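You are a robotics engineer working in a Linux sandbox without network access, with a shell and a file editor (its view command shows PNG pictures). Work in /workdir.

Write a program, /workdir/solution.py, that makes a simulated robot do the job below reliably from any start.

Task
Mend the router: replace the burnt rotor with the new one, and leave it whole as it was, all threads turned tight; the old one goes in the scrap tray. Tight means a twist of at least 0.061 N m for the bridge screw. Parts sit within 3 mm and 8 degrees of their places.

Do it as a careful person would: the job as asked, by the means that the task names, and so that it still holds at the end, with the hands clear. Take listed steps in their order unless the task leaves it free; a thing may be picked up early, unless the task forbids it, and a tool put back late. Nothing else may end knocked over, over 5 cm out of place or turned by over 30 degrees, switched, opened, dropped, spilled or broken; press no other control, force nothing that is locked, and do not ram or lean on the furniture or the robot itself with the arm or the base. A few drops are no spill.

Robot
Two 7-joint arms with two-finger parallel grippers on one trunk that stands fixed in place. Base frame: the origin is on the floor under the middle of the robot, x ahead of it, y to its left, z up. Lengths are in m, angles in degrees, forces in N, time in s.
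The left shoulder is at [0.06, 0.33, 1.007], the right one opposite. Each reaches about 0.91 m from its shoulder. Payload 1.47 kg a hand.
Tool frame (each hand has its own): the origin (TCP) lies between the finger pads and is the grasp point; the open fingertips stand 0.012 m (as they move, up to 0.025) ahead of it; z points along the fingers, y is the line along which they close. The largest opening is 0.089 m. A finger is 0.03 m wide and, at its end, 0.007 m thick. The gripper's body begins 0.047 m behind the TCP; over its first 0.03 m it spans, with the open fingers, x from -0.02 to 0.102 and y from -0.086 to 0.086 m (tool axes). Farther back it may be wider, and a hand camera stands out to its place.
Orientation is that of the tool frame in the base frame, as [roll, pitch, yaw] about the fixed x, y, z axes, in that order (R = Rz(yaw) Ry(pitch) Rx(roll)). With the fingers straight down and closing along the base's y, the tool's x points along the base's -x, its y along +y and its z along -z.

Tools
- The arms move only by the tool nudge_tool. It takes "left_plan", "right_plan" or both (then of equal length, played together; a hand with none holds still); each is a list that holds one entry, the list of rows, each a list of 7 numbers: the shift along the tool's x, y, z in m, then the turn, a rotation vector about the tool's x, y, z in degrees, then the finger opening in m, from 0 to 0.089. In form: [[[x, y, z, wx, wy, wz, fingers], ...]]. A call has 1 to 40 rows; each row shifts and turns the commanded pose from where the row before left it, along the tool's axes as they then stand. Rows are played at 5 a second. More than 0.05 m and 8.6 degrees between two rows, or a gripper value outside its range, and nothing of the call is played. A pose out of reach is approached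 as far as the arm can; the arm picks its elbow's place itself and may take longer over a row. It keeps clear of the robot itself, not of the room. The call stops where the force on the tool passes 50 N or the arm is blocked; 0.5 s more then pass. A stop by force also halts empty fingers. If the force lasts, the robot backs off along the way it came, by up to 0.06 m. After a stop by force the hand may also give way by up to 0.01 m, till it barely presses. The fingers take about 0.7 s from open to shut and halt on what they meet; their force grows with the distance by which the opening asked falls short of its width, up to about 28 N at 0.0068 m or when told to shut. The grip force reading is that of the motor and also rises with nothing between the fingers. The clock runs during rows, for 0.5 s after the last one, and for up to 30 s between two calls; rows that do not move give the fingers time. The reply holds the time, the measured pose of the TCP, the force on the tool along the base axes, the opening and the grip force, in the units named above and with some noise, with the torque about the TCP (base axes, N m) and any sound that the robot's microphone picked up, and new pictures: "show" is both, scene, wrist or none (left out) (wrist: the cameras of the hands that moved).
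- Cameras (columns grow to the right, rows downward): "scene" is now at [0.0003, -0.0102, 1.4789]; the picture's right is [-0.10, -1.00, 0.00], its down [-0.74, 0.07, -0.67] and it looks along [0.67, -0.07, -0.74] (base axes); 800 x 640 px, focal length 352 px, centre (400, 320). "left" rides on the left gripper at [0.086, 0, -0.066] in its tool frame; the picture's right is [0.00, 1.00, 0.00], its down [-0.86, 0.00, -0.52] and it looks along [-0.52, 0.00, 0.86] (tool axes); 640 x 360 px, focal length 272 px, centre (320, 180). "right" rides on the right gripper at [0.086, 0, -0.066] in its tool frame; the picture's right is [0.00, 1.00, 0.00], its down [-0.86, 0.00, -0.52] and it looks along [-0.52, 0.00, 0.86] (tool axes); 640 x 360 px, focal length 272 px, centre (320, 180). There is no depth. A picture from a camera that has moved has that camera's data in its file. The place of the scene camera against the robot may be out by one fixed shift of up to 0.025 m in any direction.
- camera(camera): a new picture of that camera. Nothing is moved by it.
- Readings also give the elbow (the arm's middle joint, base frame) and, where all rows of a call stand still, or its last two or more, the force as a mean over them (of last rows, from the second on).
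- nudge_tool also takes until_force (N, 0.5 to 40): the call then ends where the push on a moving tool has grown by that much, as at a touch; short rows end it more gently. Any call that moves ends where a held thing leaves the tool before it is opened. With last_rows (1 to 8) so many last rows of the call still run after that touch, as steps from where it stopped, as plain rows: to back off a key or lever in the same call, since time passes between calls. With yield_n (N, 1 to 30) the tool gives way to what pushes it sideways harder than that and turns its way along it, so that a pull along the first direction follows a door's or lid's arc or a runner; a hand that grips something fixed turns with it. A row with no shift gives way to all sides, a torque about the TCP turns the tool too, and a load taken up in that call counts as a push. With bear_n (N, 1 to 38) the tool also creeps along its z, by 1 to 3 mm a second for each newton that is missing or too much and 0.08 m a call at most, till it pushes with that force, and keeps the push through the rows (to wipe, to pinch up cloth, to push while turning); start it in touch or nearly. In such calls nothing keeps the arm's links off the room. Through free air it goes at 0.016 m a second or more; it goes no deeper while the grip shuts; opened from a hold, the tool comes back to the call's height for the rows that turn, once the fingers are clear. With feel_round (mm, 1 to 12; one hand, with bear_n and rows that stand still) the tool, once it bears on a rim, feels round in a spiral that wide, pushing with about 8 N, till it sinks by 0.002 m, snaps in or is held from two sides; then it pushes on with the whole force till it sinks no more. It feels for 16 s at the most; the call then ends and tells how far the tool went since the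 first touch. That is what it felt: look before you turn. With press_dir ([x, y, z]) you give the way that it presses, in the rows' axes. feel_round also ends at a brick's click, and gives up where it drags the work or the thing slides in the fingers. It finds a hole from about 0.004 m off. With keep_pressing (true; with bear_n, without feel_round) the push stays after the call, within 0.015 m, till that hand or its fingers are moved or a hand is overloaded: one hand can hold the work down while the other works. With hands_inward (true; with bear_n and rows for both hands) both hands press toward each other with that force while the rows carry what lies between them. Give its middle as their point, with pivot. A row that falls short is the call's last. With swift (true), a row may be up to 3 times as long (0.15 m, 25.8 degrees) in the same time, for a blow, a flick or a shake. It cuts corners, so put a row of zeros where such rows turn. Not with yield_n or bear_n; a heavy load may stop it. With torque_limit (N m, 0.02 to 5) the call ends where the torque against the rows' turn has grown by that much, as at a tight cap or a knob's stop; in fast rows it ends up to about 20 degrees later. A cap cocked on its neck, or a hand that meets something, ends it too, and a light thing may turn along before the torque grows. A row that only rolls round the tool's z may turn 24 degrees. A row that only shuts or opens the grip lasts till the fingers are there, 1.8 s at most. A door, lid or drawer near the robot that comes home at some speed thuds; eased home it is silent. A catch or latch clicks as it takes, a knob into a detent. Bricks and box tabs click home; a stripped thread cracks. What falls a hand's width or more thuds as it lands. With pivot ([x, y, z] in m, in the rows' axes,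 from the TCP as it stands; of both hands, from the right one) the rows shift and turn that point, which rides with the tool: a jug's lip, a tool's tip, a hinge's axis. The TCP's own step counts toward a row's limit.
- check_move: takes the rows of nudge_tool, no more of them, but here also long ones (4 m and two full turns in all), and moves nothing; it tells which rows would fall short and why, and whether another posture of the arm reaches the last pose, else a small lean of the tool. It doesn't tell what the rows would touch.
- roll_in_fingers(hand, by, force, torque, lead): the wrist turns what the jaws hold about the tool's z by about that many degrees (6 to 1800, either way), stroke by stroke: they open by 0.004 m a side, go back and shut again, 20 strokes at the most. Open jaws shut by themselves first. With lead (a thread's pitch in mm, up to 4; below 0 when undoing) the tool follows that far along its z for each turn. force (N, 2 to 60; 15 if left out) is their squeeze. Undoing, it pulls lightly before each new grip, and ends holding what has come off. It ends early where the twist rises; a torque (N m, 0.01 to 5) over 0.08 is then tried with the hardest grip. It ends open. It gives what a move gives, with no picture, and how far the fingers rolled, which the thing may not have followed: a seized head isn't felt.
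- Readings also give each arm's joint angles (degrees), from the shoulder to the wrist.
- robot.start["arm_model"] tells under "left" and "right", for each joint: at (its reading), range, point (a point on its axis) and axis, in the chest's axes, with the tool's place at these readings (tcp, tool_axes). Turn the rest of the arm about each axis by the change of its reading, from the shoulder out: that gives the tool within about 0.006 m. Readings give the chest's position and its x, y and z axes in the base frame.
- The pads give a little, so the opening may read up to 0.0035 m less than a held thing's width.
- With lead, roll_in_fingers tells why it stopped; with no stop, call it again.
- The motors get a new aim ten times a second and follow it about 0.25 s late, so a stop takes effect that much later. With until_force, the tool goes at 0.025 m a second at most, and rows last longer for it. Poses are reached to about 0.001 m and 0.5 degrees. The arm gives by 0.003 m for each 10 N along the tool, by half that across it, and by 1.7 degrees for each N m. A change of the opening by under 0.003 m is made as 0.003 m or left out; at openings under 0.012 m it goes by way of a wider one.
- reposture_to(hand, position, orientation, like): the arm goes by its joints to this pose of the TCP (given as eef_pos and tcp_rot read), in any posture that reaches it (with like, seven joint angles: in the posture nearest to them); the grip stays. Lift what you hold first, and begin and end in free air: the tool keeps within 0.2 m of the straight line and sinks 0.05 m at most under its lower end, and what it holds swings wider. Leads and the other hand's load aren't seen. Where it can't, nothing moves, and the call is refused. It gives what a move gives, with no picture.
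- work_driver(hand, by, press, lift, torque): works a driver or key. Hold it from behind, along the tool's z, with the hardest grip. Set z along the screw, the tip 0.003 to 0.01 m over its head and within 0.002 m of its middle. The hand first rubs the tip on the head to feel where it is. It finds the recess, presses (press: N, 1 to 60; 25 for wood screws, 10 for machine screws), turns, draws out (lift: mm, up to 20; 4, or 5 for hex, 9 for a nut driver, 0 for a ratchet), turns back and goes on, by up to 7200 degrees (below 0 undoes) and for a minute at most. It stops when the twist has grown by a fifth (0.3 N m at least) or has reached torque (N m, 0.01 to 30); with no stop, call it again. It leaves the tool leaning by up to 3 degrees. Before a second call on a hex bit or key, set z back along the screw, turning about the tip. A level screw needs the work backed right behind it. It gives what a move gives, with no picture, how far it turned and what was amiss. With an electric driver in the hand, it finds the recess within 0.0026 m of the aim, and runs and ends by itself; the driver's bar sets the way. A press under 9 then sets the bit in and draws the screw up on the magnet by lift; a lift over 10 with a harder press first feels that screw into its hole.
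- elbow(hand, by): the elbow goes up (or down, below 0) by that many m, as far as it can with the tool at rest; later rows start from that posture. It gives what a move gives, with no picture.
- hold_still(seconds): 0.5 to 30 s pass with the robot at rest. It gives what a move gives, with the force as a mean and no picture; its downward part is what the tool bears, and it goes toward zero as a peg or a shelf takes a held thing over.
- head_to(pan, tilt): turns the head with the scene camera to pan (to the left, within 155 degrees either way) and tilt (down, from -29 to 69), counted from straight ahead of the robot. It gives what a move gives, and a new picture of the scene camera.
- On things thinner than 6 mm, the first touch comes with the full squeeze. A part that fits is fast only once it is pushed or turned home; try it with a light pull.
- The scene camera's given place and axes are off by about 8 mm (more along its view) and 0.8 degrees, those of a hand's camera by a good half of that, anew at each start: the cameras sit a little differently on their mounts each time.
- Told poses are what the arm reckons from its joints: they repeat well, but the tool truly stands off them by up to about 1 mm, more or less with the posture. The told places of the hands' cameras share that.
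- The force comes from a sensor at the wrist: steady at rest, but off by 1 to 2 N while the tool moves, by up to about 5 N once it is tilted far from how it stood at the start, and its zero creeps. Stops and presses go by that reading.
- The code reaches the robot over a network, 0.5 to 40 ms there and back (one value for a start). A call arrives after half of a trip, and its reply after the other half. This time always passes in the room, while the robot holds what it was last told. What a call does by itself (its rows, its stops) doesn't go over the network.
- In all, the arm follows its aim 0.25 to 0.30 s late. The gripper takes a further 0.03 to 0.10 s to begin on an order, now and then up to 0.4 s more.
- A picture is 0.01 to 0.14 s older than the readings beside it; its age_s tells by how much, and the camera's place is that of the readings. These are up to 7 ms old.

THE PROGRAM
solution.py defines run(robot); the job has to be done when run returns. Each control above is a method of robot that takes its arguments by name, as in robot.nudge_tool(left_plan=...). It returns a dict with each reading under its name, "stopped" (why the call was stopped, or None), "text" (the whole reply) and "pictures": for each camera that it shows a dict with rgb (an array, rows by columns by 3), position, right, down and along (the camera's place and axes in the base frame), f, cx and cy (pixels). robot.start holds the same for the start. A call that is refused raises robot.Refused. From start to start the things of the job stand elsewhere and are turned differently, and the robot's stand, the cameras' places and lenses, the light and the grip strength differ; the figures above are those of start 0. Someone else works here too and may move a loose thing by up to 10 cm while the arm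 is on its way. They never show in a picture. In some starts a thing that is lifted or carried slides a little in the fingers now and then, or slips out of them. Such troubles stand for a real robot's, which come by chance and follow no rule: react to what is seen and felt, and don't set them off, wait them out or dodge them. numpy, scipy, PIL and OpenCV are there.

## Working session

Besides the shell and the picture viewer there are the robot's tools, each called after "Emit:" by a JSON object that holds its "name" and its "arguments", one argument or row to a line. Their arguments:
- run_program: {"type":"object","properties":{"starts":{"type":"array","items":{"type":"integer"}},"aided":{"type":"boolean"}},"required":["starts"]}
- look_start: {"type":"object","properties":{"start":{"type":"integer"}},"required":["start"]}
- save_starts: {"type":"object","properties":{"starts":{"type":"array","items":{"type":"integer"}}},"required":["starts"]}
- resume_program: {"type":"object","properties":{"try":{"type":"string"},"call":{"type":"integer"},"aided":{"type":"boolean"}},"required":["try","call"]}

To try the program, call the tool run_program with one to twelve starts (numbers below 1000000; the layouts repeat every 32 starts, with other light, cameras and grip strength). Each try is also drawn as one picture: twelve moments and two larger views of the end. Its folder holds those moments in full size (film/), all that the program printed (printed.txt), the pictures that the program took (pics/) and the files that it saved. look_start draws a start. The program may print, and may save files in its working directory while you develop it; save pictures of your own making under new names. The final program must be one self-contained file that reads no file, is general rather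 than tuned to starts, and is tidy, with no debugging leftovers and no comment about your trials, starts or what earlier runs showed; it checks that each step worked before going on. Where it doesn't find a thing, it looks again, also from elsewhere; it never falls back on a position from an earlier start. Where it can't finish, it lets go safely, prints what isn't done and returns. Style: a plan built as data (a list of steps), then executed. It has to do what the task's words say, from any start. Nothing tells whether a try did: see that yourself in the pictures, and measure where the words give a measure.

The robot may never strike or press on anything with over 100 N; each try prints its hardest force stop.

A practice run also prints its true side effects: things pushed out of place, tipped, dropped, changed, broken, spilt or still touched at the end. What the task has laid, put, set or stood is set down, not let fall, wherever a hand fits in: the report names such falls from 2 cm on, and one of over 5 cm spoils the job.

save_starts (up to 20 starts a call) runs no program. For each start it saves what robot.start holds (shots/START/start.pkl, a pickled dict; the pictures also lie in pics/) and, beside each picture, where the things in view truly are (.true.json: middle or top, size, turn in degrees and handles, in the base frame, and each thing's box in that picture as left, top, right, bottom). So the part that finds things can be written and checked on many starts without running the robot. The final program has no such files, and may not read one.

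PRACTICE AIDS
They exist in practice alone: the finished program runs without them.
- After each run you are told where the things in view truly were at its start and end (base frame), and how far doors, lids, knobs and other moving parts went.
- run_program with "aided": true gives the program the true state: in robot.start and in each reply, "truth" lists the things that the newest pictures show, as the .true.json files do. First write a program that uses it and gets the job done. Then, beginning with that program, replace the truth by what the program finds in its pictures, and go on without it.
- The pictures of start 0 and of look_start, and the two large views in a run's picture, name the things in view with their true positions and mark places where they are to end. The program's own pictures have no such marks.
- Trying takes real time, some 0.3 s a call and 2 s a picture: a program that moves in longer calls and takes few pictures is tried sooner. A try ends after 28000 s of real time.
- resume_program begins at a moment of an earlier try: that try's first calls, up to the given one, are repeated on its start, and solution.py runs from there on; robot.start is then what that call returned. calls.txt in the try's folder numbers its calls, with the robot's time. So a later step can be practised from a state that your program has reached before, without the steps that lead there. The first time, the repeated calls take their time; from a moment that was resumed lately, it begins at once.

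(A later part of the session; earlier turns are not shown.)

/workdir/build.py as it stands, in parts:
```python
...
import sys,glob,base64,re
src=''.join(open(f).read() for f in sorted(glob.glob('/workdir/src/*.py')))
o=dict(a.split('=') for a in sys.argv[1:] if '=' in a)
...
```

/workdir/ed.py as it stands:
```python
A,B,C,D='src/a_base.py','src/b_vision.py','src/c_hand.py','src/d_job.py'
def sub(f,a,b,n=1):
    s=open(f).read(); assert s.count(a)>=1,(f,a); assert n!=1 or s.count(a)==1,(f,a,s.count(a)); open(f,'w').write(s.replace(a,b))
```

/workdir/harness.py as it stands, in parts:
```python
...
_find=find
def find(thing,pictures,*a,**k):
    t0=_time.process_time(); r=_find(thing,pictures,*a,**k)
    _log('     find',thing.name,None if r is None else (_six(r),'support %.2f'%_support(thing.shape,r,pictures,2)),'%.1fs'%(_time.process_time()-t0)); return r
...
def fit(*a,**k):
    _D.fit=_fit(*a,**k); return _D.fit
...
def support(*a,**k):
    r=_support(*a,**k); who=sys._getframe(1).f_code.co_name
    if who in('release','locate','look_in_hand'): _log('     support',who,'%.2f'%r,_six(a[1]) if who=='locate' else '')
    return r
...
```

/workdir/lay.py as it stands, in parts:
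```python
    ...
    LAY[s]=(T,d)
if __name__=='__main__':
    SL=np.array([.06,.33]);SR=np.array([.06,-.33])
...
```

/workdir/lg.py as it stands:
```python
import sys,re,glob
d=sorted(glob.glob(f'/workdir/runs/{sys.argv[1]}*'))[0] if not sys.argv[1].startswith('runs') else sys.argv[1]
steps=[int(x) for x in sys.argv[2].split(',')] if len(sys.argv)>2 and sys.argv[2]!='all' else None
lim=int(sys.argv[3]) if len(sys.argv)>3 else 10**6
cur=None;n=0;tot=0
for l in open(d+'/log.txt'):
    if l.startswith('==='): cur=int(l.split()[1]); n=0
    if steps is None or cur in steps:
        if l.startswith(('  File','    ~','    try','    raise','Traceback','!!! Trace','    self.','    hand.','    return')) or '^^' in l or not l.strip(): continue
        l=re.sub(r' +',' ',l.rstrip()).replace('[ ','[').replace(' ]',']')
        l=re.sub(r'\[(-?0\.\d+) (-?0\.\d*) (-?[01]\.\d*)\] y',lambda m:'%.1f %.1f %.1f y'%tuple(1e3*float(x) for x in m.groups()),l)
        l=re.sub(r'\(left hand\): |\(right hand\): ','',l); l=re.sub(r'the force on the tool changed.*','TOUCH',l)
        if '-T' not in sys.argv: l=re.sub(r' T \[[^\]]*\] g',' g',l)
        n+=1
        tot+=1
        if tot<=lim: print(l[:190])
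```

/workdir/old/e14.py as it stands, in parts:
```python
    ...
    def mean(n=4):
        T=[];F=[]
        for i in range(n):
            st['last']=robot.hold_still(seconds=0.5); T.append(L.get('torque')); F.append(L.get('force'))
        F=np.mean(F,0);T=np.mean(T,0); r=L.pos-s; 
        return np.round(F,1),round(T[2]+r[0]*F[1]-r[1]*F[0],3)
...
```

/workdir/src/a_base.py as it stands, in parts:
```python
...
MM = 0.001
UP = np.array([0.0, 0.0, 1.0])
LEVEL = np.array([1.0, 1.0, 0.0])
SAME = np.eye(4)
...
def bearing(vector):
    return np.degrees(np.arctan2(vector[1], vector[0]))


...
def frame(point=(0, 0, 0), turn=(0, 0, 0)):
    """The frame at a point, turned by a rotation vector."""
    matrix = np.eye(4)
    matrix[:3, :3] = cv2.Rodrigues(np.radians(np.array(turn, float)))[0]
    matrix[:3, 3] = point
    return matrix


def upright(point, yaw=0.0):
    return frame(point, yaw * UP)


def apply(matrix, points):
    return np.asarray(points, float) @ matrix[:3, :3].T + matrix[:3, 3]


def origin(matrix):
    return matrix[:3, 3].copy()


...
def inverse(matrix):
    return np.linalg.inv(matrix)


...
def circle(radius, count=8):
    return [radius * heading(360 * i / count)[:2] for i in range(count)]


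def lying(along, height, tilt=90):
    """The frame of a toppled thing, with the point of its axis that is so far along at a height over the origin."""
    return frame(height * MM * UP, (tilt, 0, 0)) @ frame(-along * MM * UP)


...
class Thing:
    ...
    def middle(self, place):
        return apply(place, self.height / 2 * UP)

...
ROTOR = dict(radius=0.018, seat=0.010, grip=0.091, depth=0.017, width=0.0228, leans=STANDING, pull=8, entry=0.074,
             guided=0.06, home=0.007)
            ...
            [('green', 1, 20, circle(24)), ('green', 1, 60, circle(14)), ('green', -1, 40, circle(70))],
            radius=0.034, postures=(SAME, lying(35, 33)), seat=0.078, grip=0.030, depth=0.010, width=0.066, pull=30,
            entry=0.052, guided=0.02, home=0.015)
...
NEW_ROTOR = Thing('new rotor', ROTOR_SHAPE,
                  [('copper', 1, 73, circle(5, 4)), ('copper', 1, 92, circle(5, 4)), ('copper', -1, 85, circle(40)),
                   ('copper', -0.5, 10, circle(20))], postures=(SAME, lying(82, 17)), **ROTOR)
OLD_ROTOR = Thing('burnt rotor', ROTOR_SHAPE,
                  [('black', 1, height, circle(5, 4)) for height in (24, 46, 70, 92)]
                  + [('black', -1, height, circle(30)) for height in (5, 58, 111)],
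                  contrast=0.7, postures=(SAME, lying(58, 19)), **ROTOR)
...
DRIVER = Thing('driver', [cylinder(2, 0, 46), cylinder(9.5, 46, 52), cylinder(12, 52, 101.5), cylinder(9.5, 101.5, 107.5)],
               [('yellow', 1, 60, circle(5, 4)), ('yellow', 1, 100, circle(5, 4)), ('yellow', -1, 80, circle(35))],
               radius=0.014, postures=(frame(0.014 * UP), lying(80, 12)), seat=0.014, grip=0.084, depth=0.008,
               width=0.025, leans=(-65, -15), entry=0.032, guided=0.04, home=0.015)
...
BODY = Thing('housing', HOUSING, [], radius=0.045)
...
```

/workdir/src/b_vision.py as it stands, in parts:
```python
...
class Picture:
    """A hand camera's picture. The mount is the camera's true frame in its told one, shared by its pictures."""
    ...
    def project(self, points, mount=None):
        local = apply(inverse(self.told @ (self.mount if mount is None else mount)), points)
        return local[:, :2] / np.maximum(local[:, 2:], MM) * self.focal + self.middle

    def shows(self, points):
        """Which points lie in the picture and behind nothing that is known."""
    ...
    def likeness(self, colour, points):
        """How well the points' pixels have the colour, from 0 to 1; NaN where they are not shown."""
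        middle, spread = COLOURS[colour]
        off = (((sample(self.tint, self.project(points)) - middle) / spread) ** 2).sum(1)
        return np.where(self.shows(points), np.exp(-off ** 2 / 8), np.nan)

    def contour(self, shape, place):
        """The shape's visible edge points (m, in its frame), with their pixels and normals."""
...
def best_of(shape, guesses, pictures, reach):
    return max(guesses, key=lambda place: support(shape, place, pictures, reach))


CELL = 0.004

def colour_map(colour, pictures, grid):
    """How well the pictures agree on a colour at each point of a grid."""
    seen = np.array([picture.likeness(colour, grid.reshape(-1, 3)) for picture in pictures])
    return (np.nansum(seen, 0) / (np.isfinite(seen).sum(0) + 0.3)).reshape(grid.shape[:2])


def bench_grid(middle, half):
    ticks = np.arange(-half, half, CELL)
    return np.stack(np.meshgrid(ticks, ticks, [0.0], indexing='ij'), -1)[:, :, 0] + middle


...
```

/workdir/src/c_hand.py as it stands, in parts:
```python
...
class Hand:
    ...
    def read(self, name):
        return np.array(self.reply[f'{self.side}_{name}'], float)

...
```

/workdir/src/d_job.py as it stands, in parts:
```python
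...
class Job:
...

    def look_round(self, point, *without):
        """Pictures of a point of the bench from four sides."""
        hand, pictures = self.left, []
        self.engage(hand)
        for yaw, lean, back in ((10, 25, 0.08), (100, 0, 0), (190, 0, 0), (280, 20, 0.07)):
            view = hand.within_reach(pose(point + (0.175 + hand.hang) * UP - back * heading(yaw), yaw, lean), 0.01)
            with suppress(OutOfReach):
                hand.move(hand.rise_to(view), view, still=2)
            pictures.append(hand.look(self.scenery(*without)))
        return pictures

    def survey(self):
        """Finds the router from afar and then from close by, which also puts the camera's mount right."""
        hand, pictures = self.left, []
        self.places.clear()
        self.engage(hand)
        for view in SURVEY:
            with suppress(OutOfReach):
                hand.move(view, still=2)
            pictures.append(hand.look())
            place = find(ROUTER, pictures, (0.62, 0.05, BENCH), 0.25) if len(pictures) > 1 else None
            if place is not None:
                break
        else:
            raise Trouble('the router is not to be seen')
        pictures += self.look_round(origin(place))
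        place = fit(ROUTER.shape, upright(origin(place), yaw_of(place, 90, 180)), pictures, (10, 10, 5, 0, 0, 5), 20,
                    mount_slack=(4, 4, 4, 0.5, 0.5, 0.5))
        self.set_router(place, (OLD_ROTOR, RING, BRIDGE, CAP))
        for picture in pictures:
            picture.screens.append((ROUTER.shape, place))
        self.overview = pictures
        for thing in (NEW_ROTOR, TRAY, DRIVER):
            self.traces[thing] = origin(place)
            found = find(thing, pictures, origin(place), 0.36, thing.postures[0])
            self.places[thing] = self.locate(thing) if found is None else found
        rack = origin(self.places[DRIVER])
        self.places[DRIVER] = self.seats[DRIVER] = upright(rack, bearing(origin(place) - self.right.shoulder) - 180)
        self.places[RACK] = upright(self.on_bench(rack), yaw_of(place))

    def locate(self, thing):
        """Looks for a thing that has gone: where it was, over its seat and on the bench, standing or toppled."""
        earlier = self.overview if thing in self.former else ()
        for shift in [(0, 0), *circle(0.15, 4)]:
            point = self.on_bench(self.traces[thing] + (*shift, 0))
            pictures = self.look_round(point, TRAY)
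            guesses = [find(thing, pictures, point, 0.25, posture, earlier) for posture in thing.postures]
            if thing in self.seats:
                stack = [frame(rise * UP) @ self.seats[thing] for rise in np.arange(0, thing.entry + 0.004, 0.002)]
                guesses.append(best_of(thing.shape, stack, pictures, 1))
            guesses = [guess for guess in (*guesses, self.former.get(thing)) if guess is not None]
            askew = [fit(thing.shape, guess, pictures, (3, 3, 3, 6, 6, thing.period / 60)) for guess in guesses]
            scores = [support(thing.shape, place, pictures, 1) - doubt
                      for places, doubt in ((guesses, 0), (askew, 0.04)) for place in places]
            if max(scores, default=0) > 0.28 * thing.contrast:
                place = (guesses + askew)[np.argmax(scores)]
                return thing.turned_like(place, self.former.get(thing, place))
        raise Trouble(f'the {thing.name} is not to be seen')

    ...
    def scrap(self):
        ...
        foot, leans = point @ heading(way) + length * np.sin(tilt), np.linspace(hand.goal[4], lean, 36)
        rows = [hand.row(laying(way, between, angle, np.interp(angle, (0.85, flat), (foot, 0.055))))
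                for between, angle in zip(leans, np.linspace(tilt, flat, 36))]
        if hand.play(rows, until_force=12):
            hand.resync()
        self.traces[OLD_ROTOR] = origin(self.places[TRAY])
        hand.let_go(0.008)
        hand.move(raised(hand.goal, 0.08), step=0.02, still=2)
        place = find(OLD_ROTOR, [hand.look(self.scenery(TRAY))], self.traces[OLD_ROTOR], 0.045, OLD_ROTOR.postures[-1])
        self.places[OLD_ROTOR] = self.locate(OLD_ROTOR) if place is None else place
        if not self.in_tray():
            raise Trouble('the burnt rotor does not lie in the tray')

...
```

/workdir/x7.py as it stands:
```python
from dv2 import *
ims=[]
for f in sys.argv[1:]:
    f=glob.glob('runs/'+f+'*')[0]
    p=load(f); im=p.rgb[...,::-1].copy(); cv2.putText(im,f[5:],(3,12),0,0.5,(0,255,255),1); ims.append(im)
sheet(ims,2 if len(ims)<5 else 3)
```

```bash
cd /workdir && cat > cases.py <<'EOF'
"""Offline cases of locate(): every group of look_round pictures that was followed by a find."""
import pickle,glob,re,io,os,sys,time
exec(''.join(open(f).read() for f in sorted(glob.glob('/workdir/src/*.py'))))
np.set_printoptions(precision=3, suppress=True, linewidth=170)
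THINGS={t.name:t for t in list(globals().values()) if isinstance(t,Thing)}
class U(pickle.Unpickler):
    def persistent_load(s,i): return None if i in('R','S') else THINGS.get(i[1:],i)
def state(run,step): return U(open(f'runs/{run}/s{step:02d}.pk','rb')).load()
def load(f,mount=None):
    d=pickle.load(open(f,'rb'))
    p=Picture(d,d['mount'].copy() if mount is None else mount,d['screens']); p.d=d; p.name=f; return p
def overview(st):
    m=st['_hands']['left']['mount']
    return [Picture(dict(rgb=cv2.imdecode(np.frombuffer(b,np.uint8),1),position=T[:3,3],right=T[:3,0],down=T[:3,1],along=T[:3,2],f=f,cx=c[0]+.5,cy=c[1]+.5),m,sc) for b,T,f,c,sc in st['_over']]
def listing(first=30):
    out=[]
    for lg in sorted(glob.glob('runs/0*/log.txt')):
        run=lg.split('/')[1]
        if int(run[:3])<first: continue
        step=0; pics=[]; prev=''; tr={}
        L=open(lg).read().split('\n')
        for i,l in enumerate(L):
            if l.startswith('==='): step=int(l.split()[1]); pics=[]
            m=re.match(r'\s+T (.*) (\[\(.*)',l)
            if m: tr[m[1]]=eval(m[2])[0]
            if 'picture p' in l:
                pics=pics+[l.split()[-1]] if 'look_round' in prev else []
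            elif re.match(r'\s*\d+ ',l): prev=l
            m=re.match(r'\s+find (cap|bridge|brush ring|new rotor|burnt rotor|driver|scrap tray) ',l)
            if m and step>0 and len(pics)>=4:
                out.append(dict(run=run,step=step,thing=m[1],pics=pics[-4:],truth=tr.get(m[1]),all=dict(tr))); pics=[]
    return out
def draw(p,items,sc=2,half=(110,110),centre=None,gamma=0.8):
    c=p.project(apply(items[0][1],[[0,0,np.mean([s[5]+s[6] for s in items[0][0]])*0.5e-3]]))[0] if centre is None else np.array(centre)
    M=np.array([[sc,0,-(c[0]-half[0])*sc],[0,sc,-(c[1]-half[1])*sc]],float)
    im=cv2.warpAffine(p.rgb[...,::-1],M,(int(2*half[0]*sc),int(2*half[1]*sc)),flags=cv2.INTER_CUBIC); im=(255*(im/255.)**gamma).astype(np.uint8)
    for shape,place in items:
        for u in p.contour(shape,place)[1]*sc+M[:,2]: cv2.circle(im,(int(round(u[0])),int(round(u[1]))),0 if sc<3 else 1,(255,0,255),-1)
    cv2.putText(im,p.name.replace('runs/',''),(3,12),0,0.4,(0,255,255),1)
    return im
def sheet(ims,cols,out='v/a.jpg'):
    h=max(i.shape[0] for i in ims); w=max(i.shape[1] for i in ims)
    M=np.zeros((h*((len(ims)+cols-1)//cols),w*cols,3),np.uint8)
    for k,im in enumerate(ims): M[k//cols*h:k//cols*h+im.shape[0],k%cols*w:k%cols*w+im.shape[1]]=im
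    cv2.imwrite(out,M,[cv2.IMWRITE_JPEG_QUALITY,92])
def sixdof(F): return np.r_[F[:3,3]*1e3,Rotation.from_matrix(F[:3,:3]).as_rotvec(degrees=True)]
def tilt_of(M): return np.degrees(np.arccos(np.clip(M[2,2],-1,1)))
if __name__=='__main__':
    from collections import Counter
    C=listing(); print(len(C)); print(Counter(c['thing'] for c in C))
    k=Counter((c['run'],c['step'],c['thing'],c['truth']) for c in C)
    print(len(k))
    for (r,s,t,tr),n in k.items(): print(r,s,t,tr,n)
EOF
python cases.py | cut -c1-110
```

```text
107
Counter({'cap': 43, 'new rotor': 20, 'burnt rotor': 14, 'bridge': 12, 'brush ring': 12, 'driver': 6})
50
038_start36 6 bridge None 1
038_start36 11 bridge None 1
038_start45 6 bridge None 1
038_start48 14 driver None 1
038_start50 17 cap None 1
039_start17 9 new rotor (0.631, 0.152, 0.758, -165.0, 90) 3
039_start48 10 brush ring (0.57, 0.211, 0.751, -83.0, 0) 1
039_start48 16 driver None 1
041_start10 8 burnt rotor (0.549, 0.044, 0.81, -84.0, 1) 1
041_start10 14 driver None 2
041_start13 9 new rotor (0.554, 0.066, 0.8, -135.0, 0) 1
041_start13 11 bridge None 1
041_start15 10 brush ring (0.644, 0.214, 0.751, -81.0, 0) 1
041_start15 17 cap None 1
041_start16 7 brush ring (0.649, 0.044, 0.835, -82.0, 0) 1
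041_start16 14 driver None 1
041_start17 1 cap None 1
041_start17 7 brush ring (0.648, 0.044, 0.835, -82.0, 0) 1
041_start17 8 burnt rotor (0.591, -0.275, 0.761, -5.0, 90) 1
041_start17 9 new rotor (0.589, -0.274, 0.761, 169.0, 90) 2
041_start17 9 new rotor (0.589, -0.273, 0.761, 169.0, 90) 4
041_start18 9 new rotor (0.456, 0.022, 0.757, -99.0, 90) 1
041_start18 9 new rotor (0.455, 0.019, 0.757, -99.0, 90) 1
041_start19 1 cap None 1
041_start19 11 bridge None 7
041_start21 7 brush ring (0.548, 0.044, 0.835, -81.0, 0) 1
041_start21 7 brush ring (0.354, -0.002, 0.751, -82.0, 0) 1
041_start21 9 new rotor (0.443, -0.07, 0.758, 108.0, 90) 1
041_start21 11 bridge None 1
041_start5 9 new rotor (0.66, -0.008, 0.8, -154.0, 0) 1
041_start5 10 brush ring (0.353, -0.052, 0.751, -68.0, 0) 1
041_start6 1 cap None 1
041_start6 7 brush ring (0.649, -0.006, 0.835, -80.0, 0) 1
046_start10 8 burnt rotor (0.523, 0.047, 0.854, -80.0, 45) 3
046_start10 8 burnt rotor (0.523, 0.046, 0.854, -80.0, 45) 7
046_start16 1 cap None 35
046_start17 1 cap None 1
046_start17 7 brush ring (0.649, 0.044, 0.835, -81.0, 0) 1
046_start18 9 new rotor (0.52, 0.135, 0.758, -132.0, 90) 1
046_start18 9 new rotor (0.458, -0.136, 0.757, -140.0, 90) 1
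046_start18 10 brush ring (0.498, 0.206, 0.751, -81.0, 0) 1
046_start20 8 burnt rotor (0.39, -0.089, 0.758, -66.0, 90) 1
046_start21 8 burnt rotor (0.548, 0.044, 0.81, -87.0, 1) 1
046_start21 14 driver None 1
046_start22 7 brush ring (0.549, -0.055, 0.835, -81.0, 0) 1
046_start22 9 new rotor (0.642, -0.047, 0.8, 45.0, 0) 1
046_start22 17 cap None 1
046_start23 9 new rotor (0.544, 0.068, 0.758, 97.0, 90) 3
046_start23 10 brush ring (0.502, -0.02, 0.751, -84.0, 0) 1
046_start23 17 cap None 1
```

```bash
cd /workdir && python lg.py 046_start16 1 42 | cut -c1-140; python x7.py 046_start16/p01_009 046_start16/p01_010 046_start16/p01_011 046_start16/p01_012
```

```text
=== 1 set the cap aside (call 15, t 24)
 16 34.2 travel.move l n27 648.0 44.5 970.4 y99 l0 e [-0. -0.1 -0.5] F [0. -0.2 -0.1] g 0.086 J[44 43 -32 60 21 82 -65]
 17 35.3 pick_up.move l n3 648.3 44.9 930.8 y99 l0 e [0.3 0.3 -0.1] F [-0.1 0. 0.1] g 0.086
 18 40.9 grasp.feel l n25 647.8 45.0 856.9 y99 l0 e [-0.2 0.4 -0.4] F [-0.3 0. 0.2] g 0.086
 19 42.7 grasp.fingers l n4 648.4 44.9 857.8 y99 l0 e [0.4 0.3 0.5] F [-0.1 -0.1 0.3] g 0.066
 picture p01_007.pkl
 GRASP cap [0.23 0.00 40.46 | 0.00 180.00 0.00] mount [-0.78 0.15 0.71 | -0.00 0.00 0.00]
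 21 47.3 lift.feel l n20 648.0 44.9 917.3 y99 l0 e [-0. 0.3 -0.] F [-0.4 -0.1 -0.6] g 0.066 pop
 T router cap [(0.648, 0.044, 0.916, -81.0, 0)]
 22 49.7 travel.move l n8 503.7 124.8 950.2 y99 l-0 e [-0.3 -0. -0.3] F [-0.1 0. 0.] g 0.0372 thud 8 the held thing left the tool; the comma
 T router cap [(0.534, 0.123, 0.798, -76.0, 34)]
!!! Trouble('stopped in row 8 the held thing left the tool; the commanded pose is now the measured one')
 23 51.1 back_off.fingers l n4 503.7 124.8 950.2 y99 l0 e [0. 0. 0.] F [-0.1 -0.1 0.1] g 0.0
 T router cap [(0.681, 0.143, 0.777, -55.0, 124)]
 24 52.8 let_go.fingers l n4 503.7 124.8 950.2 y99 l0 e [0. 0. 0.] F [-0.3 0.1 0.2] g 0.008
 T router cap [(0.679, 0.146, 0.777, -55.0, 124)]
 25 55.4 back_off.feel l n10 503.4 124.6 990.9 y99 l0 e [-0.3 -0.2 0.7] F [-0.5 0. 0.2] g 0.008
 26 59.6 gather.move l n18 379.5 149.9 1079.8 y0 l0 e [-0.5 -0.1 -0.2] F [-0.1 0. 0.] g 0.008 J[73 -27 -34 119 -15 84 -136]
 27 60.8 reposture l [0.3799 0.1502 1.0802] J [49 -23 -16 120 -6 82 -145] E [0.03 0.39 1.3]
=== 1 set the cap aside (call 27, t 61)
 28 63.4 look_round.move l n10 425.6 110.7 953.6 y10 l25 e [0.6 -0.1 -0.7] F [-0.2 0.2 -0.2] g 0.008
 T brush ring [(0.649, 0.044, 0.835, -81.0, 0)]
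 T bearing bridge [(0.649, 0.044, 0.858, -81.0, 0)]
 T bridge screw [(0.645, 0.067, 0.854, -81.0, 0), (0.652, 0.021, 0.854, -81.0, 0)]
 T burnt rotor [(0.649, 0.044, 0.81, -81.0, 0)]
 picture p01_008.pkl
 30 67.4 look_round.move l n17 503.5 124.1 954.2 y100 l0 e [-0.3 -0.6 -0.1] F [-0.1 0.5 -0.3] g 0.008 J[33 4 -8 114 1 62 -56]
 T bridge screw [(0.645, 0.067, 0.854, -81.0, 0)]
 picture p01_009.pkl
 32 70.8 look_round.move l n14 503.6 124.9 954.3 y190 l0 e [-0.2 0.2 -0.] F [-0.2 0.2 0.1] g 0.008 J[34 4 -10 114 1 62 34]
 picture p01_010.pkl
 34 74.6 look_round.move l n16 491.7 192.9 954.3 y280 l20 e [0.1 -0.7 -0.] F [-0.4 0. -0.2] g 0.008 J[26 -7 -16 130 21 52 98]
 picture p01_011.pkl
 find cap ('[674.66 144.65 739.34 | 0.00 0.00 1.14]', 'support 0.22') 2.3s
 find cap ('[650.54 149.39 772.34 | 70.42 67.48 67.48]', 'support 0.21') 8.5s
 support locate 0.22 [674.66 144.65 739.34 | 0.00 0.00 1.14]
 support locate 0.19 [650.54 149.39 772.34 | 70.42 67.48 67.48]
 support locate 0.17 [648.05 44.61 817.34 | 0.00 0.00 99.05]
 support locate 0.17 [648.05 44.61 817.34 | 0.00 0.00 99.05]
 support locate 0.23 [682.47 145.91 739.33 | -0.80 -6.51 1.14]
 support locate 0.22 [645.42 150.92 778.16 | 66.82 66.68 70.66]
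 support locate 0.08 [648.83 39.72 814.05 | 2.10 12.94 98.68]
```

View /workdir/v/a.jpg

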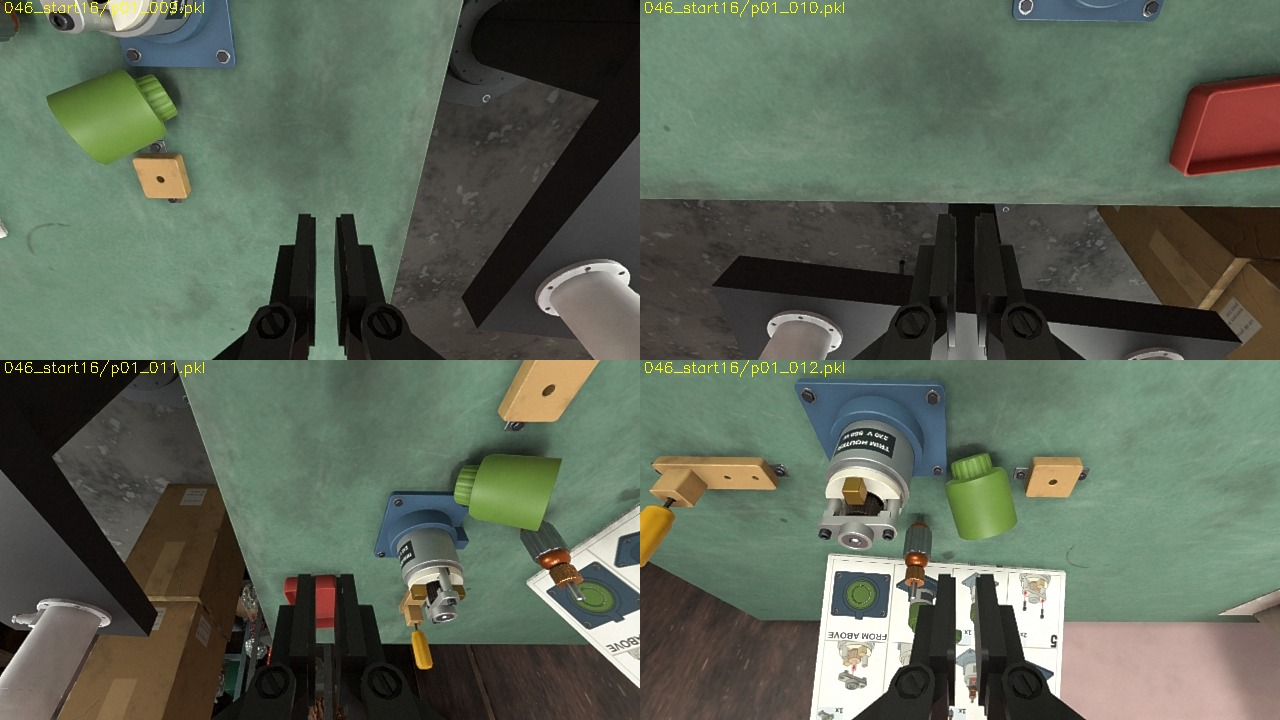

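```bash
cd /workdir && python lg.py 046_start10 8 400 | grep -v -E "look_round|picture|gather|reposture|bearing bridge|bridge screw|brush ring|router cap" | cut -c1-150 | head -75
```

```text
=== 8 lay the burnt rotor in the scrap tray (call 119, t 399)
 120 401.9 travel.move l n11 548.9 44.3 949.9 y99 l0 e [0.2 0.4 -0.1] F [-0.4 0.5 -0.7] g 0.0429 J[71 27 -51 94 22 69 -65]
 121 403.1 pick_up.move l n3 549.0 44.2 915.6 y99 l0 e [0.3 0.3 0.1] F [-0.6 -0.1 -0.8] g 0.0429
 122 407.6 grasp.feel l n20 548.8 43.7 857.6 y99 l0 e [0.1 -0.2 0.1] F [-0.3 0. -1.2] g 0.0429
 123 409.6 grasp.fingers l n4 548.7 43.7 857.7 y99 l0 e [0. -0.2 0.2] F [-0.4 0.1 -0.7] g 0.0226
 T burnt rotor [(0.549, 0.044, 0.81, -81.0, 1)]
 GRASP burnt rotor [-0.39 0.00 108.20 | 0.00 179.90 0.00] mount [-0.33 0.34 -0.19 | -0.00 -0.00 -0.00]
 125 415.9 lift.feel l n28 548.9 43.5 939.7 y99 l0 e [0.2 -0.4 0.2] F [-0.3 0.1 -4.7] g 0.0226
 T burnt rotor [(0.549, 0.043, 0.892, -81.0, 1)]
 126 416.8 _dev_lift.move l n2 548.4 43.8 950.3 y99 l0 e [-0.3 -0.1 -0.2] F [-0.4 -0.1 -4.6] g 0.0226
 T burnt rotor [(0.548, 0.044, 0.903, -81.0, 1)]
 INJECTED DROP
 127 420.0 pick_up._dev_lift l n10 548.5 43.9 950.4 y99 l0 e [-0.2 -0. -0.1] F [-0.4 0.3 -1.] g 0.0
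 T burnt rotor [(0.523, 0.047, 0.854, -80.0, 45)]
!!! Trouble('the burnt rotor has slipped from the fingers')
 128 421.4 back_off.fingers l n4 548.5 43.9 950.4 y99 l0 e [-0.2 -0. -0.1] F [-0.5 0.4 -0.9] g 0.0
 129 422.9 let_go.fingers l n4 548.5 43.9 950.4 y99 l0 e [-0.2 -0. -0.1] F [-0.6 0.4 -0.8] g 0.0082
 130 425.5 back_off.feel l n10 548.8 43.8 990.8 y99 l0 e [0.1 -0.1 0.3] F [-0.6 -0.3 -1.] g 0.0082
=== 8 lay the burnt rotor in the scrap tray (call 132, t 432)
 find burnt rotor ('[464.51 277.96 739.50 | 0.00 0.00 -0.83]', 'support 0.13') 4.1s
 find burnt rotor ('[305.58 -52.40 758.50 | 9.44 -122.70 -122.70]', 'support 0.18') 6.1s
 support locate 0.11 [464.51 277.96 739.50 | 0.00 0.00 -0.83]
 support locate 0.18 [305.58 -52.40 758.50 | 9.44 -122.70 -122.70]
 support locate 0.14 [548.68 43.90 755.50 | 0.00 0.00 98.91]
 support locate 0.10 [548.68 43.90 749.50 | 0.00 0.00 98.91]
 support locate 0.42 [456.68 288.22 744.72 | 0.47 0.06 -0.83]
 support locate 0.20 [305.35 -52.69 758.08 | 9.85 -122.82 -122.20]
 support locate 0.07 [549.25 45.35 749.23 | 3.91 1.95 98.87]
 support locate 0.06 [549.95 44.72 745.48 | 2.88 2.32 98.88]
 141 463.3 travel.move l n26 456.8 287.7 950.2 y129 l0 e [0. 0.2 0.2] F [-0.8 -0.4 -0.8] g 0.0429 J[47 -16 -38 133 -11 60 -36]
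 143 464.7 pick_up.move l n4 452.9 293.9 909.2 y129 l0 e [-0.1 1. 0.7] F [-0.8 -0.4 -0.8] g 0.0429
 145 466.0 pick_up.move l n3 452.6 293.8 906.4 y129 l0 e [-0.4 0.9 0.9] F [-0.7 0. -0.9] g 0.0429
 146 470.6 grasp.feel l n20 452.9 293.7 847.5 y129 l0 e [-0.1 0.8 0.] F [-0.7 0.3 -0.7] g 0.0429
 147 472.1 grasp.fingers l n4 452.9 293.7 847.6 y129 l0 e [-0.1 0.8 0.1] F [-0.7 0.1 -0.4] g 0.0226
 GRASP burnt rotor [1.07 0.00 108.09 | 0.00 -179.80 -0.00] mount [-0.75 0.11 0.23 | -0.00 -0.00 -0.00]
 149 478.4 lift.feel l n28 453.7 293.2 930.4 y129 l0 e [0.7 0.3 0.9] F [-0.2 0.3 -4.5] g 0.0226
 T new rotor [(0.454, 0.293, 0.883, -13.0, 0)]
 150 479.6 travel.move l n6 453.0 293.2 1018.7 y129 l0 e [-0. 0.3 0.6] F [-0.5 0. -0.8] g 0.0 thud 5 the held thing left the tool; the comman
 T new rotor [(0.45, 0.3, 0.809, -42.0, 10)]
!!! Trouble('stopped in row 5 the held thing left the tool; the commanded pose is now the measured one')
 151 481.0 back_off.fingers l n4 453.0 293.2 1018.6 y129 l0 e [0. 0. -0.1] F [-0.2 -0.1 -0.9] g 0.0
 T new rotor [(0.404, 0.347, 0.758, -140.0, 90)]
 152 482.6 let_go.fingers l n4 453.0 293.2 1018.7 y129 l0 e [0. 0. 0.] F [-0.5 0. -1.] g 0.0082
 153 485.1 back_off.feel l n10 452.9 292.9 1058.9 y129 l0 e [-0.1 -0.3 0.2] F [-0.3 0. -0.7] g 0.0082
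=== 8 lay the burnt rotor in the scrap tray (call 155, t 492)
 find burnt rotor None 4.1s
 find burnt rotor ('[441.52 298.81 758.50 | 29.82 -110.23 -110.23]', 'support 0.22') 5.9s
 support locate 0.21 [441.52 298.81 758.50 | 29.82 -110.23 -110.23]
 support locate 0.12 [548.68 43.90 793.50 | 0.00 0.00 98.91]
 support locate 0.01 [453.04 292.93 739.50 | 0.00 0.00 98.91]
 support locate 0.27 [439.13 298.28 755.29 | 32.65 -107.97 -108.27]
 support locate 0.07 [547.35 43.03 793.03 | -0.71 1.40 98.91]
 support locate 0.04 [452.64 297.33 744.63 | -0.33 0.04 98.91]
 164 522.3 travel.move l n25 381.0 386.5 949.9 y124 l-60 e [0.4 0.2 -0.1] F [0.2 -0.6 -0.2] g 0.0429 J[32 -79 -80 158 -22 49 -70]
 165 524.1 pick_up.move l n6 380.7 386.6 825.3 y124 l-60 e [0.1 0.3 0.3] F [0. -0.4 -0.5] g 0.0429
 166 528.6 grasp.feel l n20 381.3 386.7 767.3 y124 l-60 e [0.7 0.4 0.3] F [-0.4 -0.4 -0.2] g 0.0429
 167 530.4 grasp.fingers l n4 381.2 386.7 767.3 y124 l-60 e [0.6 0.4 0.3] F [-0.6 -0.3 -0.2] g 0.0222
 T new rotor [(0.407, 0.348, 0.757, -147.0, 90)]
 GRASP burnt rotor [42.11 0.00 97.69 | -110.62 -110.62 29.27] mount [-0.75 2.25 0.50 | -0.00 -0.00 -0.00]
 169 536.7 lift.feel l n28 381.0 386.6 849.2 y124 l-60 e [0.4 0.3 0.2] F [0. -0.8 -4.2] g 0.0222
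 T new rotor [(0.406, 0.348, 0.839, -144.0, 90)]
 170 538.9 travel.move l n8 380.8 387.3 1017.2 y124 l-60 e [0.2 1. 0.8] F [-0.2 -0.4 -3.9] g 0.0222
 T new rotor [(0.406, 0.348, 1.006, -140.0, 89)]
 support look_in_hand 0.52
 support look_in_hand 0.51
 HELD burnt rotor change [-0.00 -0.01 -0.28 | -0.54 0.00 0.00]
 172 545.4 travel.move l n22 381.7 -169.4 1016.4 y110 l-28 e [-1. -0.1 0.] F [-0.7 0.1 -4.1] g 0.0222 J[87 6 -32 113 17 36 -26]
 T new rotor [(0.393, -0.201, 0.982, -90.0, 56)]
 174 547.0 travel.move l n5 457.0 -141.6 1016.0 y110 l-28 e [-0.9 0.5 -0.4] F [-0.3 -0.3 -4.2] g 0.0222
 T new rotor [(0.468, -0.173, 0.982, -90.0, 56)]
 175 548.8 scrap.move l n6 457.3 -142.1 849.1 y110 l-28 e [-0.6 -0. -0.2] F [-0.5 0. -4.2] g 0.0222
 T new rotor [(0.468, -0.173, 0.814, -89.0, 55)]
 176 554.8 scrap.feel l n34 457.8 -142.4 814.7 y110 l-28 e [-0.1 -0.3 15.4] F [-0.9 -0.2 -2.8] g 0.0222 27 TOUCH
 T new rotor [(0.469, -0.174, 0.78, -90.0, 56)]
 177 562.5 attempt.scrap l n36 453.7 -130.4 786.8 y110 l-28 e [0.1 -0.3 5.4] F [-1.6 1.9 4.7] g 0.0222
```

```bash
cd /workdir && cat > slips.py <<'EOF'
import glob,re,sys
first=int(sys.argv[1]) if len(sys.argv)>1 else 0
n=0
for lg in sorted(glob.glob('runs/0*/log.txt')):
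    run=lg.split('/')[1]
    if int(run[:3])<first: continue
    L=open(lg).read().split('\n'); step=0; g=None; n+=1
    for i,l in enumerate(L):
        if l.startswith('==='): step=int(l.split()[1])
        m=re.match(r'\s*(\d+)\s+([\d.]+) (\S+)\s+(\w) n(\d+)\s+\[([^\]]*)\]',l)
        if m and m[3].endswith('grasp.fingers'): g=(float(m[2]),[float(x) for x in m[6].split()])
        if m and 'left the tool' in l:
            p=[float(x) for x in m[6].split()]
            T=[x.strip() for x in L[i+1:i+14] if x.strip().startswith('T ')]
            nm=T[0].split('[')[0] if T else ''
            T=[t for t in T if t.startswith(nm)]
            print(run,step,m[3][-14:],'dt %.0f'%(float(m[2])-g[0]) if g else '', 'd',[round(1e3*(a-b)) for a,b in zip(p,g[1])] if g else '',T[-1][2:70] if T else '')
print(n)
EOF
python slips.py 20; python - <<'EOF'
import pickle,glob
d=pickle.load(open(glob.glob('/workdir/runs/046_start23/p09_023*')[0],'rb'))
for t in d['truth']: print({k:v for k,v in t.items() if k not in('box',)})
EOF
```

```text
024_start21 18 travel.move dt 3 d [24, -49, 169] bearing bridge [(0.474, 0.209, 0.751, -80.0, 76)]
026_start8 18 travel.move dt 3 d [4, -10, 169] bearing bridge [(0.463, 0.261, 0.751, -83.0, 0)]
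036_start37 20 screw_in.twirl dt 262 d [93, -189, 120] bridge screw [(0.545, 0.017, 0.854, 102.0, 0), (0.552, -0.029, 0.854
036_start45 11 take_out.move dt 4 d [1, 0, 55] 
036_start54 9 take_out.move dt 3 d [0, 0, 37] 
038_start36 2 eel_screw.move dt 28 d [-2, 32, 27] 
038_start36 2 eel_screw.move dt 41 d [-3, 32, 27] 
038_start45 4 eel_screw.move dt 170 d [3, -31, 27] 
038_start45 6 travel.move dt 22 d [-46, -1, 76] brush ring [(0.648, -0.006, 0.835, -81.0, 0)]
038_start45 13 rew_in.fingers dt 175 d [153, -28, 116] bridge screw [(0.645, 0.017, 0.854, 135.0, 0), (0.652, -0.029, 0.859
038_start48 13 rew_in.fingers dt 170 d [176, -6, 115] bridge screw [(0.645, 0.067, 0.854, 142.0, 0), (0.652, 0.021, 0.859,
038_start48 14 travel.move dt 5 d [-9, 24, 157] hex screwdriver [(0.818, 0.06, 0.752, -136.0, 91)]
039_start21 7 lift.feel dt 2 d [0, 0, 25] brush ring [(0.368, 0.004, 0.891, -90.0, 0)]
039_start36 9 lift.feel dt 2 d [-1, 0, 18] new rotor [(0.698, 0.368, 0.952, -120.0, 0)]
039_start48 10 lift.feel dt 3 d [1, 0, 40] brush ring [(0.57, 0.211, 0.751, -83.0, 0)]
039_start48 16 insert.move dt 96 d [0, 0, 48] hex screwdriver [(0.732, -0.166, 0.808, -58.0, 0)]
041_start21 7 lift.feel dt 2 d [0, 0, 26] brush ring [(0.548, 0.044, 0.835, -81.0, 0)]
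041_start21 7 travel.move dt 7 d [-180, -40, 95] brush ring [(0.354, -0.002, 0.751, -82.0, 0)]
043_start13 15 travel.move dt 225 d [-298, 90, 229] 
046_start10 8 travel.move dt 8 d [0, -1, 171] new rotor [(0.404, 0.347, 0.758, -140.0, 90)]
046_start16 1 travel.move dt 7 d [-145, 80, 92] router cap [(0.679, 0.146, 0.777, -55.0, 124)]
046_start22 9 travel.move dt 7 d [0, -1, 158] new rotor [(0.642, -0.047, 0.8, 45.0, 0)]
77
{'name': 'new rotor', 'centre': [0.544, 0.068, 0.758], 'size': [0.035, 0.035, 0.12], 'yaw': 97.0, 'tilt': 90, 'foot_top_z': [0.734, 0.781]}
{'name': 'brush ring', 'centre': [0.505, -0.02, 0.751], 'size': [0.057, 0.058, 0.022], 'yaw': -81.0, 'tilt': 0, 'foot_top_z': [0.74, 0.762]}
{'name': 'bearing bridge', 'centre': [0.428, 0.221, 0.751], 'size': [0.057, 0.024, 0.022], 'yaw': -80.0, 'tilt': 0, 'foot_top_z': [0.74, 0.762]}
{'name': 'bridge screw', 'centre': [0.424, 0.244, 0.75], 'size': [0.008, 0.008, 0.021], 'yaw': 147.0, 'tilt': 0, 'foot_top_z': [0.74, 0.761]}
{'name': 'bridge screw', 'centre': [0.432, 0.199, 0.75], 'size': [0.008, 0.008, 0.021], 'yaw': 147.0, 'tilt': 0, 'foot_top_z': [0.74, 0.761]}
{'name': 'router cap', 'centre': [0.541, 0.168, 0.778], 'size': [0.066, 0.066, 0.076], 'yaw': -81.0, 'tilt': 0, 'foot_top_z': [0.74, 0.816]}
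{'name': 'burnt rotor', 'centre': [0.591, -0.195, 0.761], 'size': [0.035, 0.035, 0.12], 'yaw': 19.0, 'tilt': 90, 'foot_top_z': [0.741, 0.782]}
{'name': 'scrap tray inside', 'top': [0.588, -0.2, 0.744], 'size': [0.16, 0.08], 'yaw': -71.0}
{'name': 'scrap tray', 'centre': [0.588, -0.2, 0.754], 'size': [0.17, 0.09, 0.028], 'yaw': -71.0, 'tilt': 0, 'foot_top_z': [0.74, 0.768]}
{'name': 'hex screwdriver', 'centre': [0.732, -0.166, 0.808], 'size': [0.026, 0.026, 0.108], 'yaw': -81.0, 'tilt': 0, 'foot_top_z': [0.754, 0.862]}
```

```bash
cd /workdir && cat > t.py <<'EOF'
from cases import *
run='046_start23'; st=state(run,9); ov=overview(st); P=[load(f'runs/{run}/p09_0{k}.pkl') for k in(23,24,25,26)]
th=THINGS['new rotor']; mid=np.array([0.49,0.07,0.73915])
for e in ((),ov):
    r=find(th,P,mid,0.25,th.postures[1],e); print(None if r is None else (th.middle(r),support(th.shape,r,P,1),support(th.shape,r,P,4)))
g=np.array([[[0.567,0.071,0.739]]]); print(colour_map('bench',ov,g),[p.likeness('bench',g[0]) for p in ov])
pl=upright((0.567,0.071,0.739),97)@th.postures[1]; print(th.middle(pl))
for c,w,h,sp in th.marks:
    pts=apply(pl,[(x*MM,y*MM,h*MM) for x,y in sp]); print(c,w,h,[np.round(np.nanmean(p.likeness(c,pts)),2) for p in P])
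f=fit(th.shape,pl,P,(8,8,8,8,8,0)); print(th.middle(f),tilt_of(f),support(th.shape,f,P,1))
sheet([draw(p,[(th.shape,f)],2,(90,90)) for p in P],4)
EOF
python t.py 2>&1 | grep -v Warn
```

```text
None
None
[[0.936]] [array([0.998]), array([0.994]), array([0.978]), array([0.994]), array([nan]), array([0.998])]
[0.545 0.068 0.756]
copper 1 73 [np.float64(0.0), np.float64(0.48), np.float64(0.58), np.float64(0.77)]
copper 1 92 [np.float64(0.6), np.float64(0.99), np.float64(0.69), np.float64(0.98)]
copper -1 85 [np.float64(0.0), np.float64(0.14), np.float64(0.23), np.float64(0.2)]
copper -0.5 10 [np.float64(0.01), np.float64(0.0), np.float64(0.01), np.float64(0.0)]
[0.543 0.068 0.758] 89.33569397972336 0.38227196543898156
```

View /workdir/v/a.jpg

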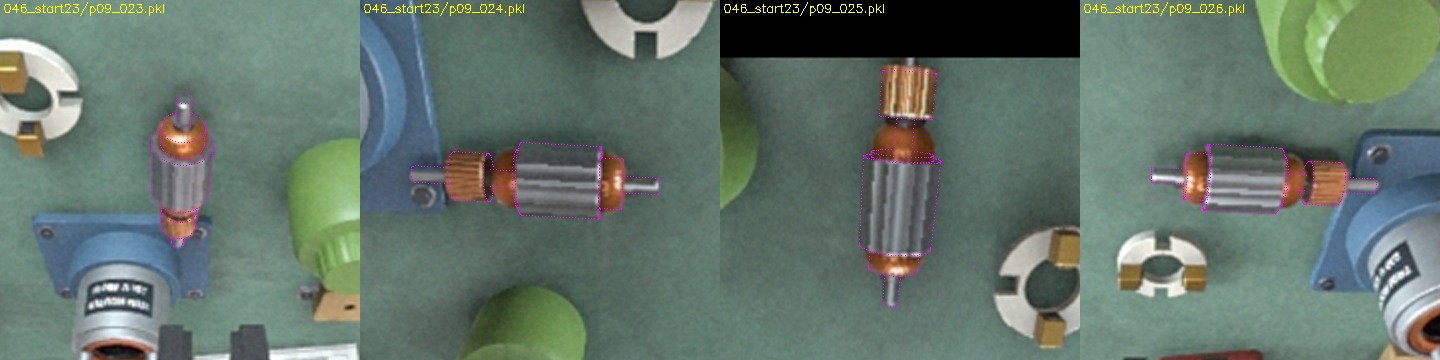

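```bash
cd /workdir && cat > t.py <<'EOF'
import cases
from cases import *
run='046_start23'; st=state(run,9); ov=overview(st); P=[load(f'runs/{run}/p09_0{k}.pkl') for k in(23,24,25,26)]
th=THINGS['new rotor']; mid=np.array([0.49,0.07,0.73915])
_fit=cases.fit
def fit2(shape,guess,pics,*a,**k):
    r=_fit(shape,guess,pics,*a,**k); print('guess',th.middle(guess),round(bearing(guess[:3,2])),'%.2f'%support(shape,guess,pics,8),'->',th.middle(r),round(bearing(r[:3,2])),'%.2f'%support(shape,r,pics,4)); return r
cases.fit=fit2
r=find(th,P,mid,0.25,th.postures[1],ov)
EOF
python t.py 2>&1 | grep -v Warn
```

```text
guess [0.602 0.078 0.756] -165 0.19 -> [0.607 0.08  0.756] -166 0.18
guess [0.504 0.042 0.756] 90 0.12 -> [0.512 0.043 0.756] 90 0.09
guess [ 0.709 -0.15   0.756] -83 0.20 -> [ 0.717 -0.143  0.756] -89 0.19
```

```bash
cd /workdir && cp -r src old/src_046 && python - <<'EOF'
from ed import *
s=open(B).read()
i=s.index('def find(')
s=s[:i]+'''def colour_peaks(thing, pictures, grid, allowed, postures):
    """The frames on a grid at which a thing's marks have their colours best, as (score, frame, posture)."""
    layers, peaks, total = {}, [], sum(max(mark[1], 0) for mark in thing.marks)
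    for posture in postures:
        for yaw in np.arange(0, 360 if abs(posture[2, 2]) < 0.999 else thing.period or 1, 7.5):
            stance, score = upright((0, 0, 0), yaw) @ posture, np.zeros(grid.shape[:2])
            for colour, weight, height, spots in thing.marks:
                for i, j, level in np.round(apply(stance, mark_points(height, spots)) / CELL).astype(int):
                    if (colour, level) not in layers:
                        layers[colour, level] = colour_map(colour, pictures, grid + level * CELL * UP)
                    score += weight / total / len(spots) * np.roll(layers[colour, level], (-i, -j), (0, 1))
            cells = np.argwhere(allowed & (score == maximum_filter(score, 9)) & (score > 0.25))
            peaks += [(score[i, j], frame(grid[i, j]) @ stance, posture) for i, j in cells]
    return sorted(peaks, key=lambda peak: -peak[0])


def find(thing, pictures, middle, half, postures=(SAME,), earlier=()):
    """The frame of a thing that rests within half of middle, by its colours and then its edges; or None.

    With earlier pictures, it is looked for only where these show bare bench or the tray.
    """
    grid = bench_grid(middle, half + 0.1)
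    allowed = np.abs(grid - middle).max(2) <= half
    if earlier:
        allowed &= colour_map('bench', earlier, grid) + colour_map('red', earlier, grid) > 0.25
    peaks = colour_peaks(thing, pictures, grid, allowed, postures)
    peaks = [peak for peak in peaks[:96] if peak[0] > 0.6 * peaks[0][0]]
    found = []
    for score, guess, posture in sorted(peaks, key=lambda peak: -peak[0] * support(thing.shape, peak[1], pictures, 8))[:5]:
        place = fit(thing.shape, guess, pictures, (10, 10, 0, 0, 0, 10), about=inverse(posture))
        edges = support(thing.shape, place, pictures, 4)
        if edges > 0.2 * thing.contrast and any(picture.shows(thing.middle(place)[None]) for picture in pictures):
            found.append((score * edges, place))
    return max(found, key=lambda entry: entry[0])[1] if found else None


def tinge(thing, place, pictures):
    """How well the pictures show a thing's own colours at a frame, from 0 to 1."""
    seen = np.concatenate([picture.likeness(colour, apply(place, mark_points(height, spots))) for picture in pictures
                           for colour, weight, height, spots in thing.marks if weight > 0 and colour != 'bench'])
    return np.nansum(seen) / (np.isfinite(seen).sum() + 2)


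'''
s=s.replace('''def colour_map(''','''def mark_points(height, spots):
    return np.array([(x, y, height) for x, y in spots]) * MM


def colour_map(''')
open(B,'w').write(s)
sub(A,"""[('copper', 1, 73, circle(5, 4)), ('copper', 1, 92, circle(5, 4)), ('copper', -1, 85, circle(40)),
                   ('copper', -0.5, 10, circle(20))], postures=(SAME, lying(82, 17)), **ROTOR)""",
"""[('copper', 1, 73, circle(5, 4)), ('copper', 1, 92, circle(5, 4)), ('copper', 0.5, 24, circle(5, 4)),
                   ('bench', -0.5, 48, circle(5, 4)), ('copper', -1, 85, circle(40))],
                  postures=(SAME, lying(58, 17)), **ROTOR)""")
sub(A,"postures=(SAME, lying(35, 33)),","postures=(SAME, lying(35, 33), lying(37, 37, 124), lying(37, 37, 180)),")
sub(D,"0.36, thing.postures[0])","0.36, thing.postures[:1])")
sub(D,"0.25, posture, earlier) for posture","0.25, [posture], earlier) for posture")
sub(D,"0.045, OLD_ROTOR.postures[-1])","0.045, OLD_ROTOR.postures[1:])")
EOF
cat > t.py <<'EOF'
import cases,sys
from cases import *
NAMES={'cap':'router cap','bridge':'bearing bridge','driver':'hex screwdriver'}
C=listing(); seen={}; todo=[]
for c in C:
    tr=c['all'].get(NAMES.get(c['thing'],c['thing'])); P=None
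    for f in c['pics']:
        for t in pickle.load(open(f"runs/{c['run']}/{f}",'rb'))['truth'] or []:
            if t['name']==NAMES.get(c['thing'],c['thing']): P=(*t['centre'],t['yaw'],t['tilt'])
    c['truth']=P; c['last']=tr
    k=(c['run'],c['step'],c['thing'],P and tuple(np.round(P[:2],2))); seen[k]=seen.get(k,0)+1
    if seen[k]<=2: todo.append(c)
pickle.dump(todo,open('v/cases.pk','wb')); print(len(todo),sum(c['truth'] is None for c in todo))
EOF
python t.py
```

```text
55 0
```

```bash
cd /workdir && cat > ev.py <<'EOF'
import cases,sys
from cases import *
from multiprocessing import Pool
todo=pickle.load(open('v/cases.pk','rb'))
def one(c):
    t0=time.time(); run=c['run']; st=state(run,c['step']); th=THINGS[c['thing']]
    P=[load(f"runs/{run}/{f}") for f in c['pics']]; ov=overview(st)
    point=origin(P[1].d['tool'])*LEVEL+origin(st['places'][BODY])*UP
    G={('p%d'%i):find(th,P,point,0.25,[po],ov) for i,po in enumerate(th.postures)}
    stack=[frame(r*UP)@st['seats'][th] for r in np.arange(0,th.entry+0.004,0.002)]
    G['stack']=best_of(th.shape,stack,P,1); G['former']=st['places'].get(th)
    if th is not DRIVER: G['perch']=find(th,P,origin(st['places'][BODY]),0.05,[lying(th.height/2/MM,h,t) for t in(0,22,45,68,90) for h in range(88,150,8)])
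    out=[]
    for k,g in G.items():
        if g is None: continue
        a=fit(th.shape,g,P,(3,3,3,6,6,th.period/60)); b=fit(th.shape,a,P,(5,5,5,10,10,th.period/30))
        for kk,pl in((k,g),(k+'+',a),(k+'++',b)):
            out.append((kk,np.linalg.norm(th.middle(pl)-c['truth'][:3])*1e3,tilt_of(pl)-c['truth'][4],support(th.shape,pl,P,1),tinge(th,pl,P),pl))
    return c,out,time.time()-t0
if __name__=='__main__':
    with Pool(2) as p: R=p.map(one,todo,1)
    pickle.dump(R,open('v/ev.pk','wb'))
EOF
export OMP_NUM_THREADS=1 OPENBLAS_NUM_THREADS=1; time timeout 570 python ev.py 2>&1 | tail -5
```

```text
real	8m40.515s
user	16m49.493s
sys	0m0.409s
```

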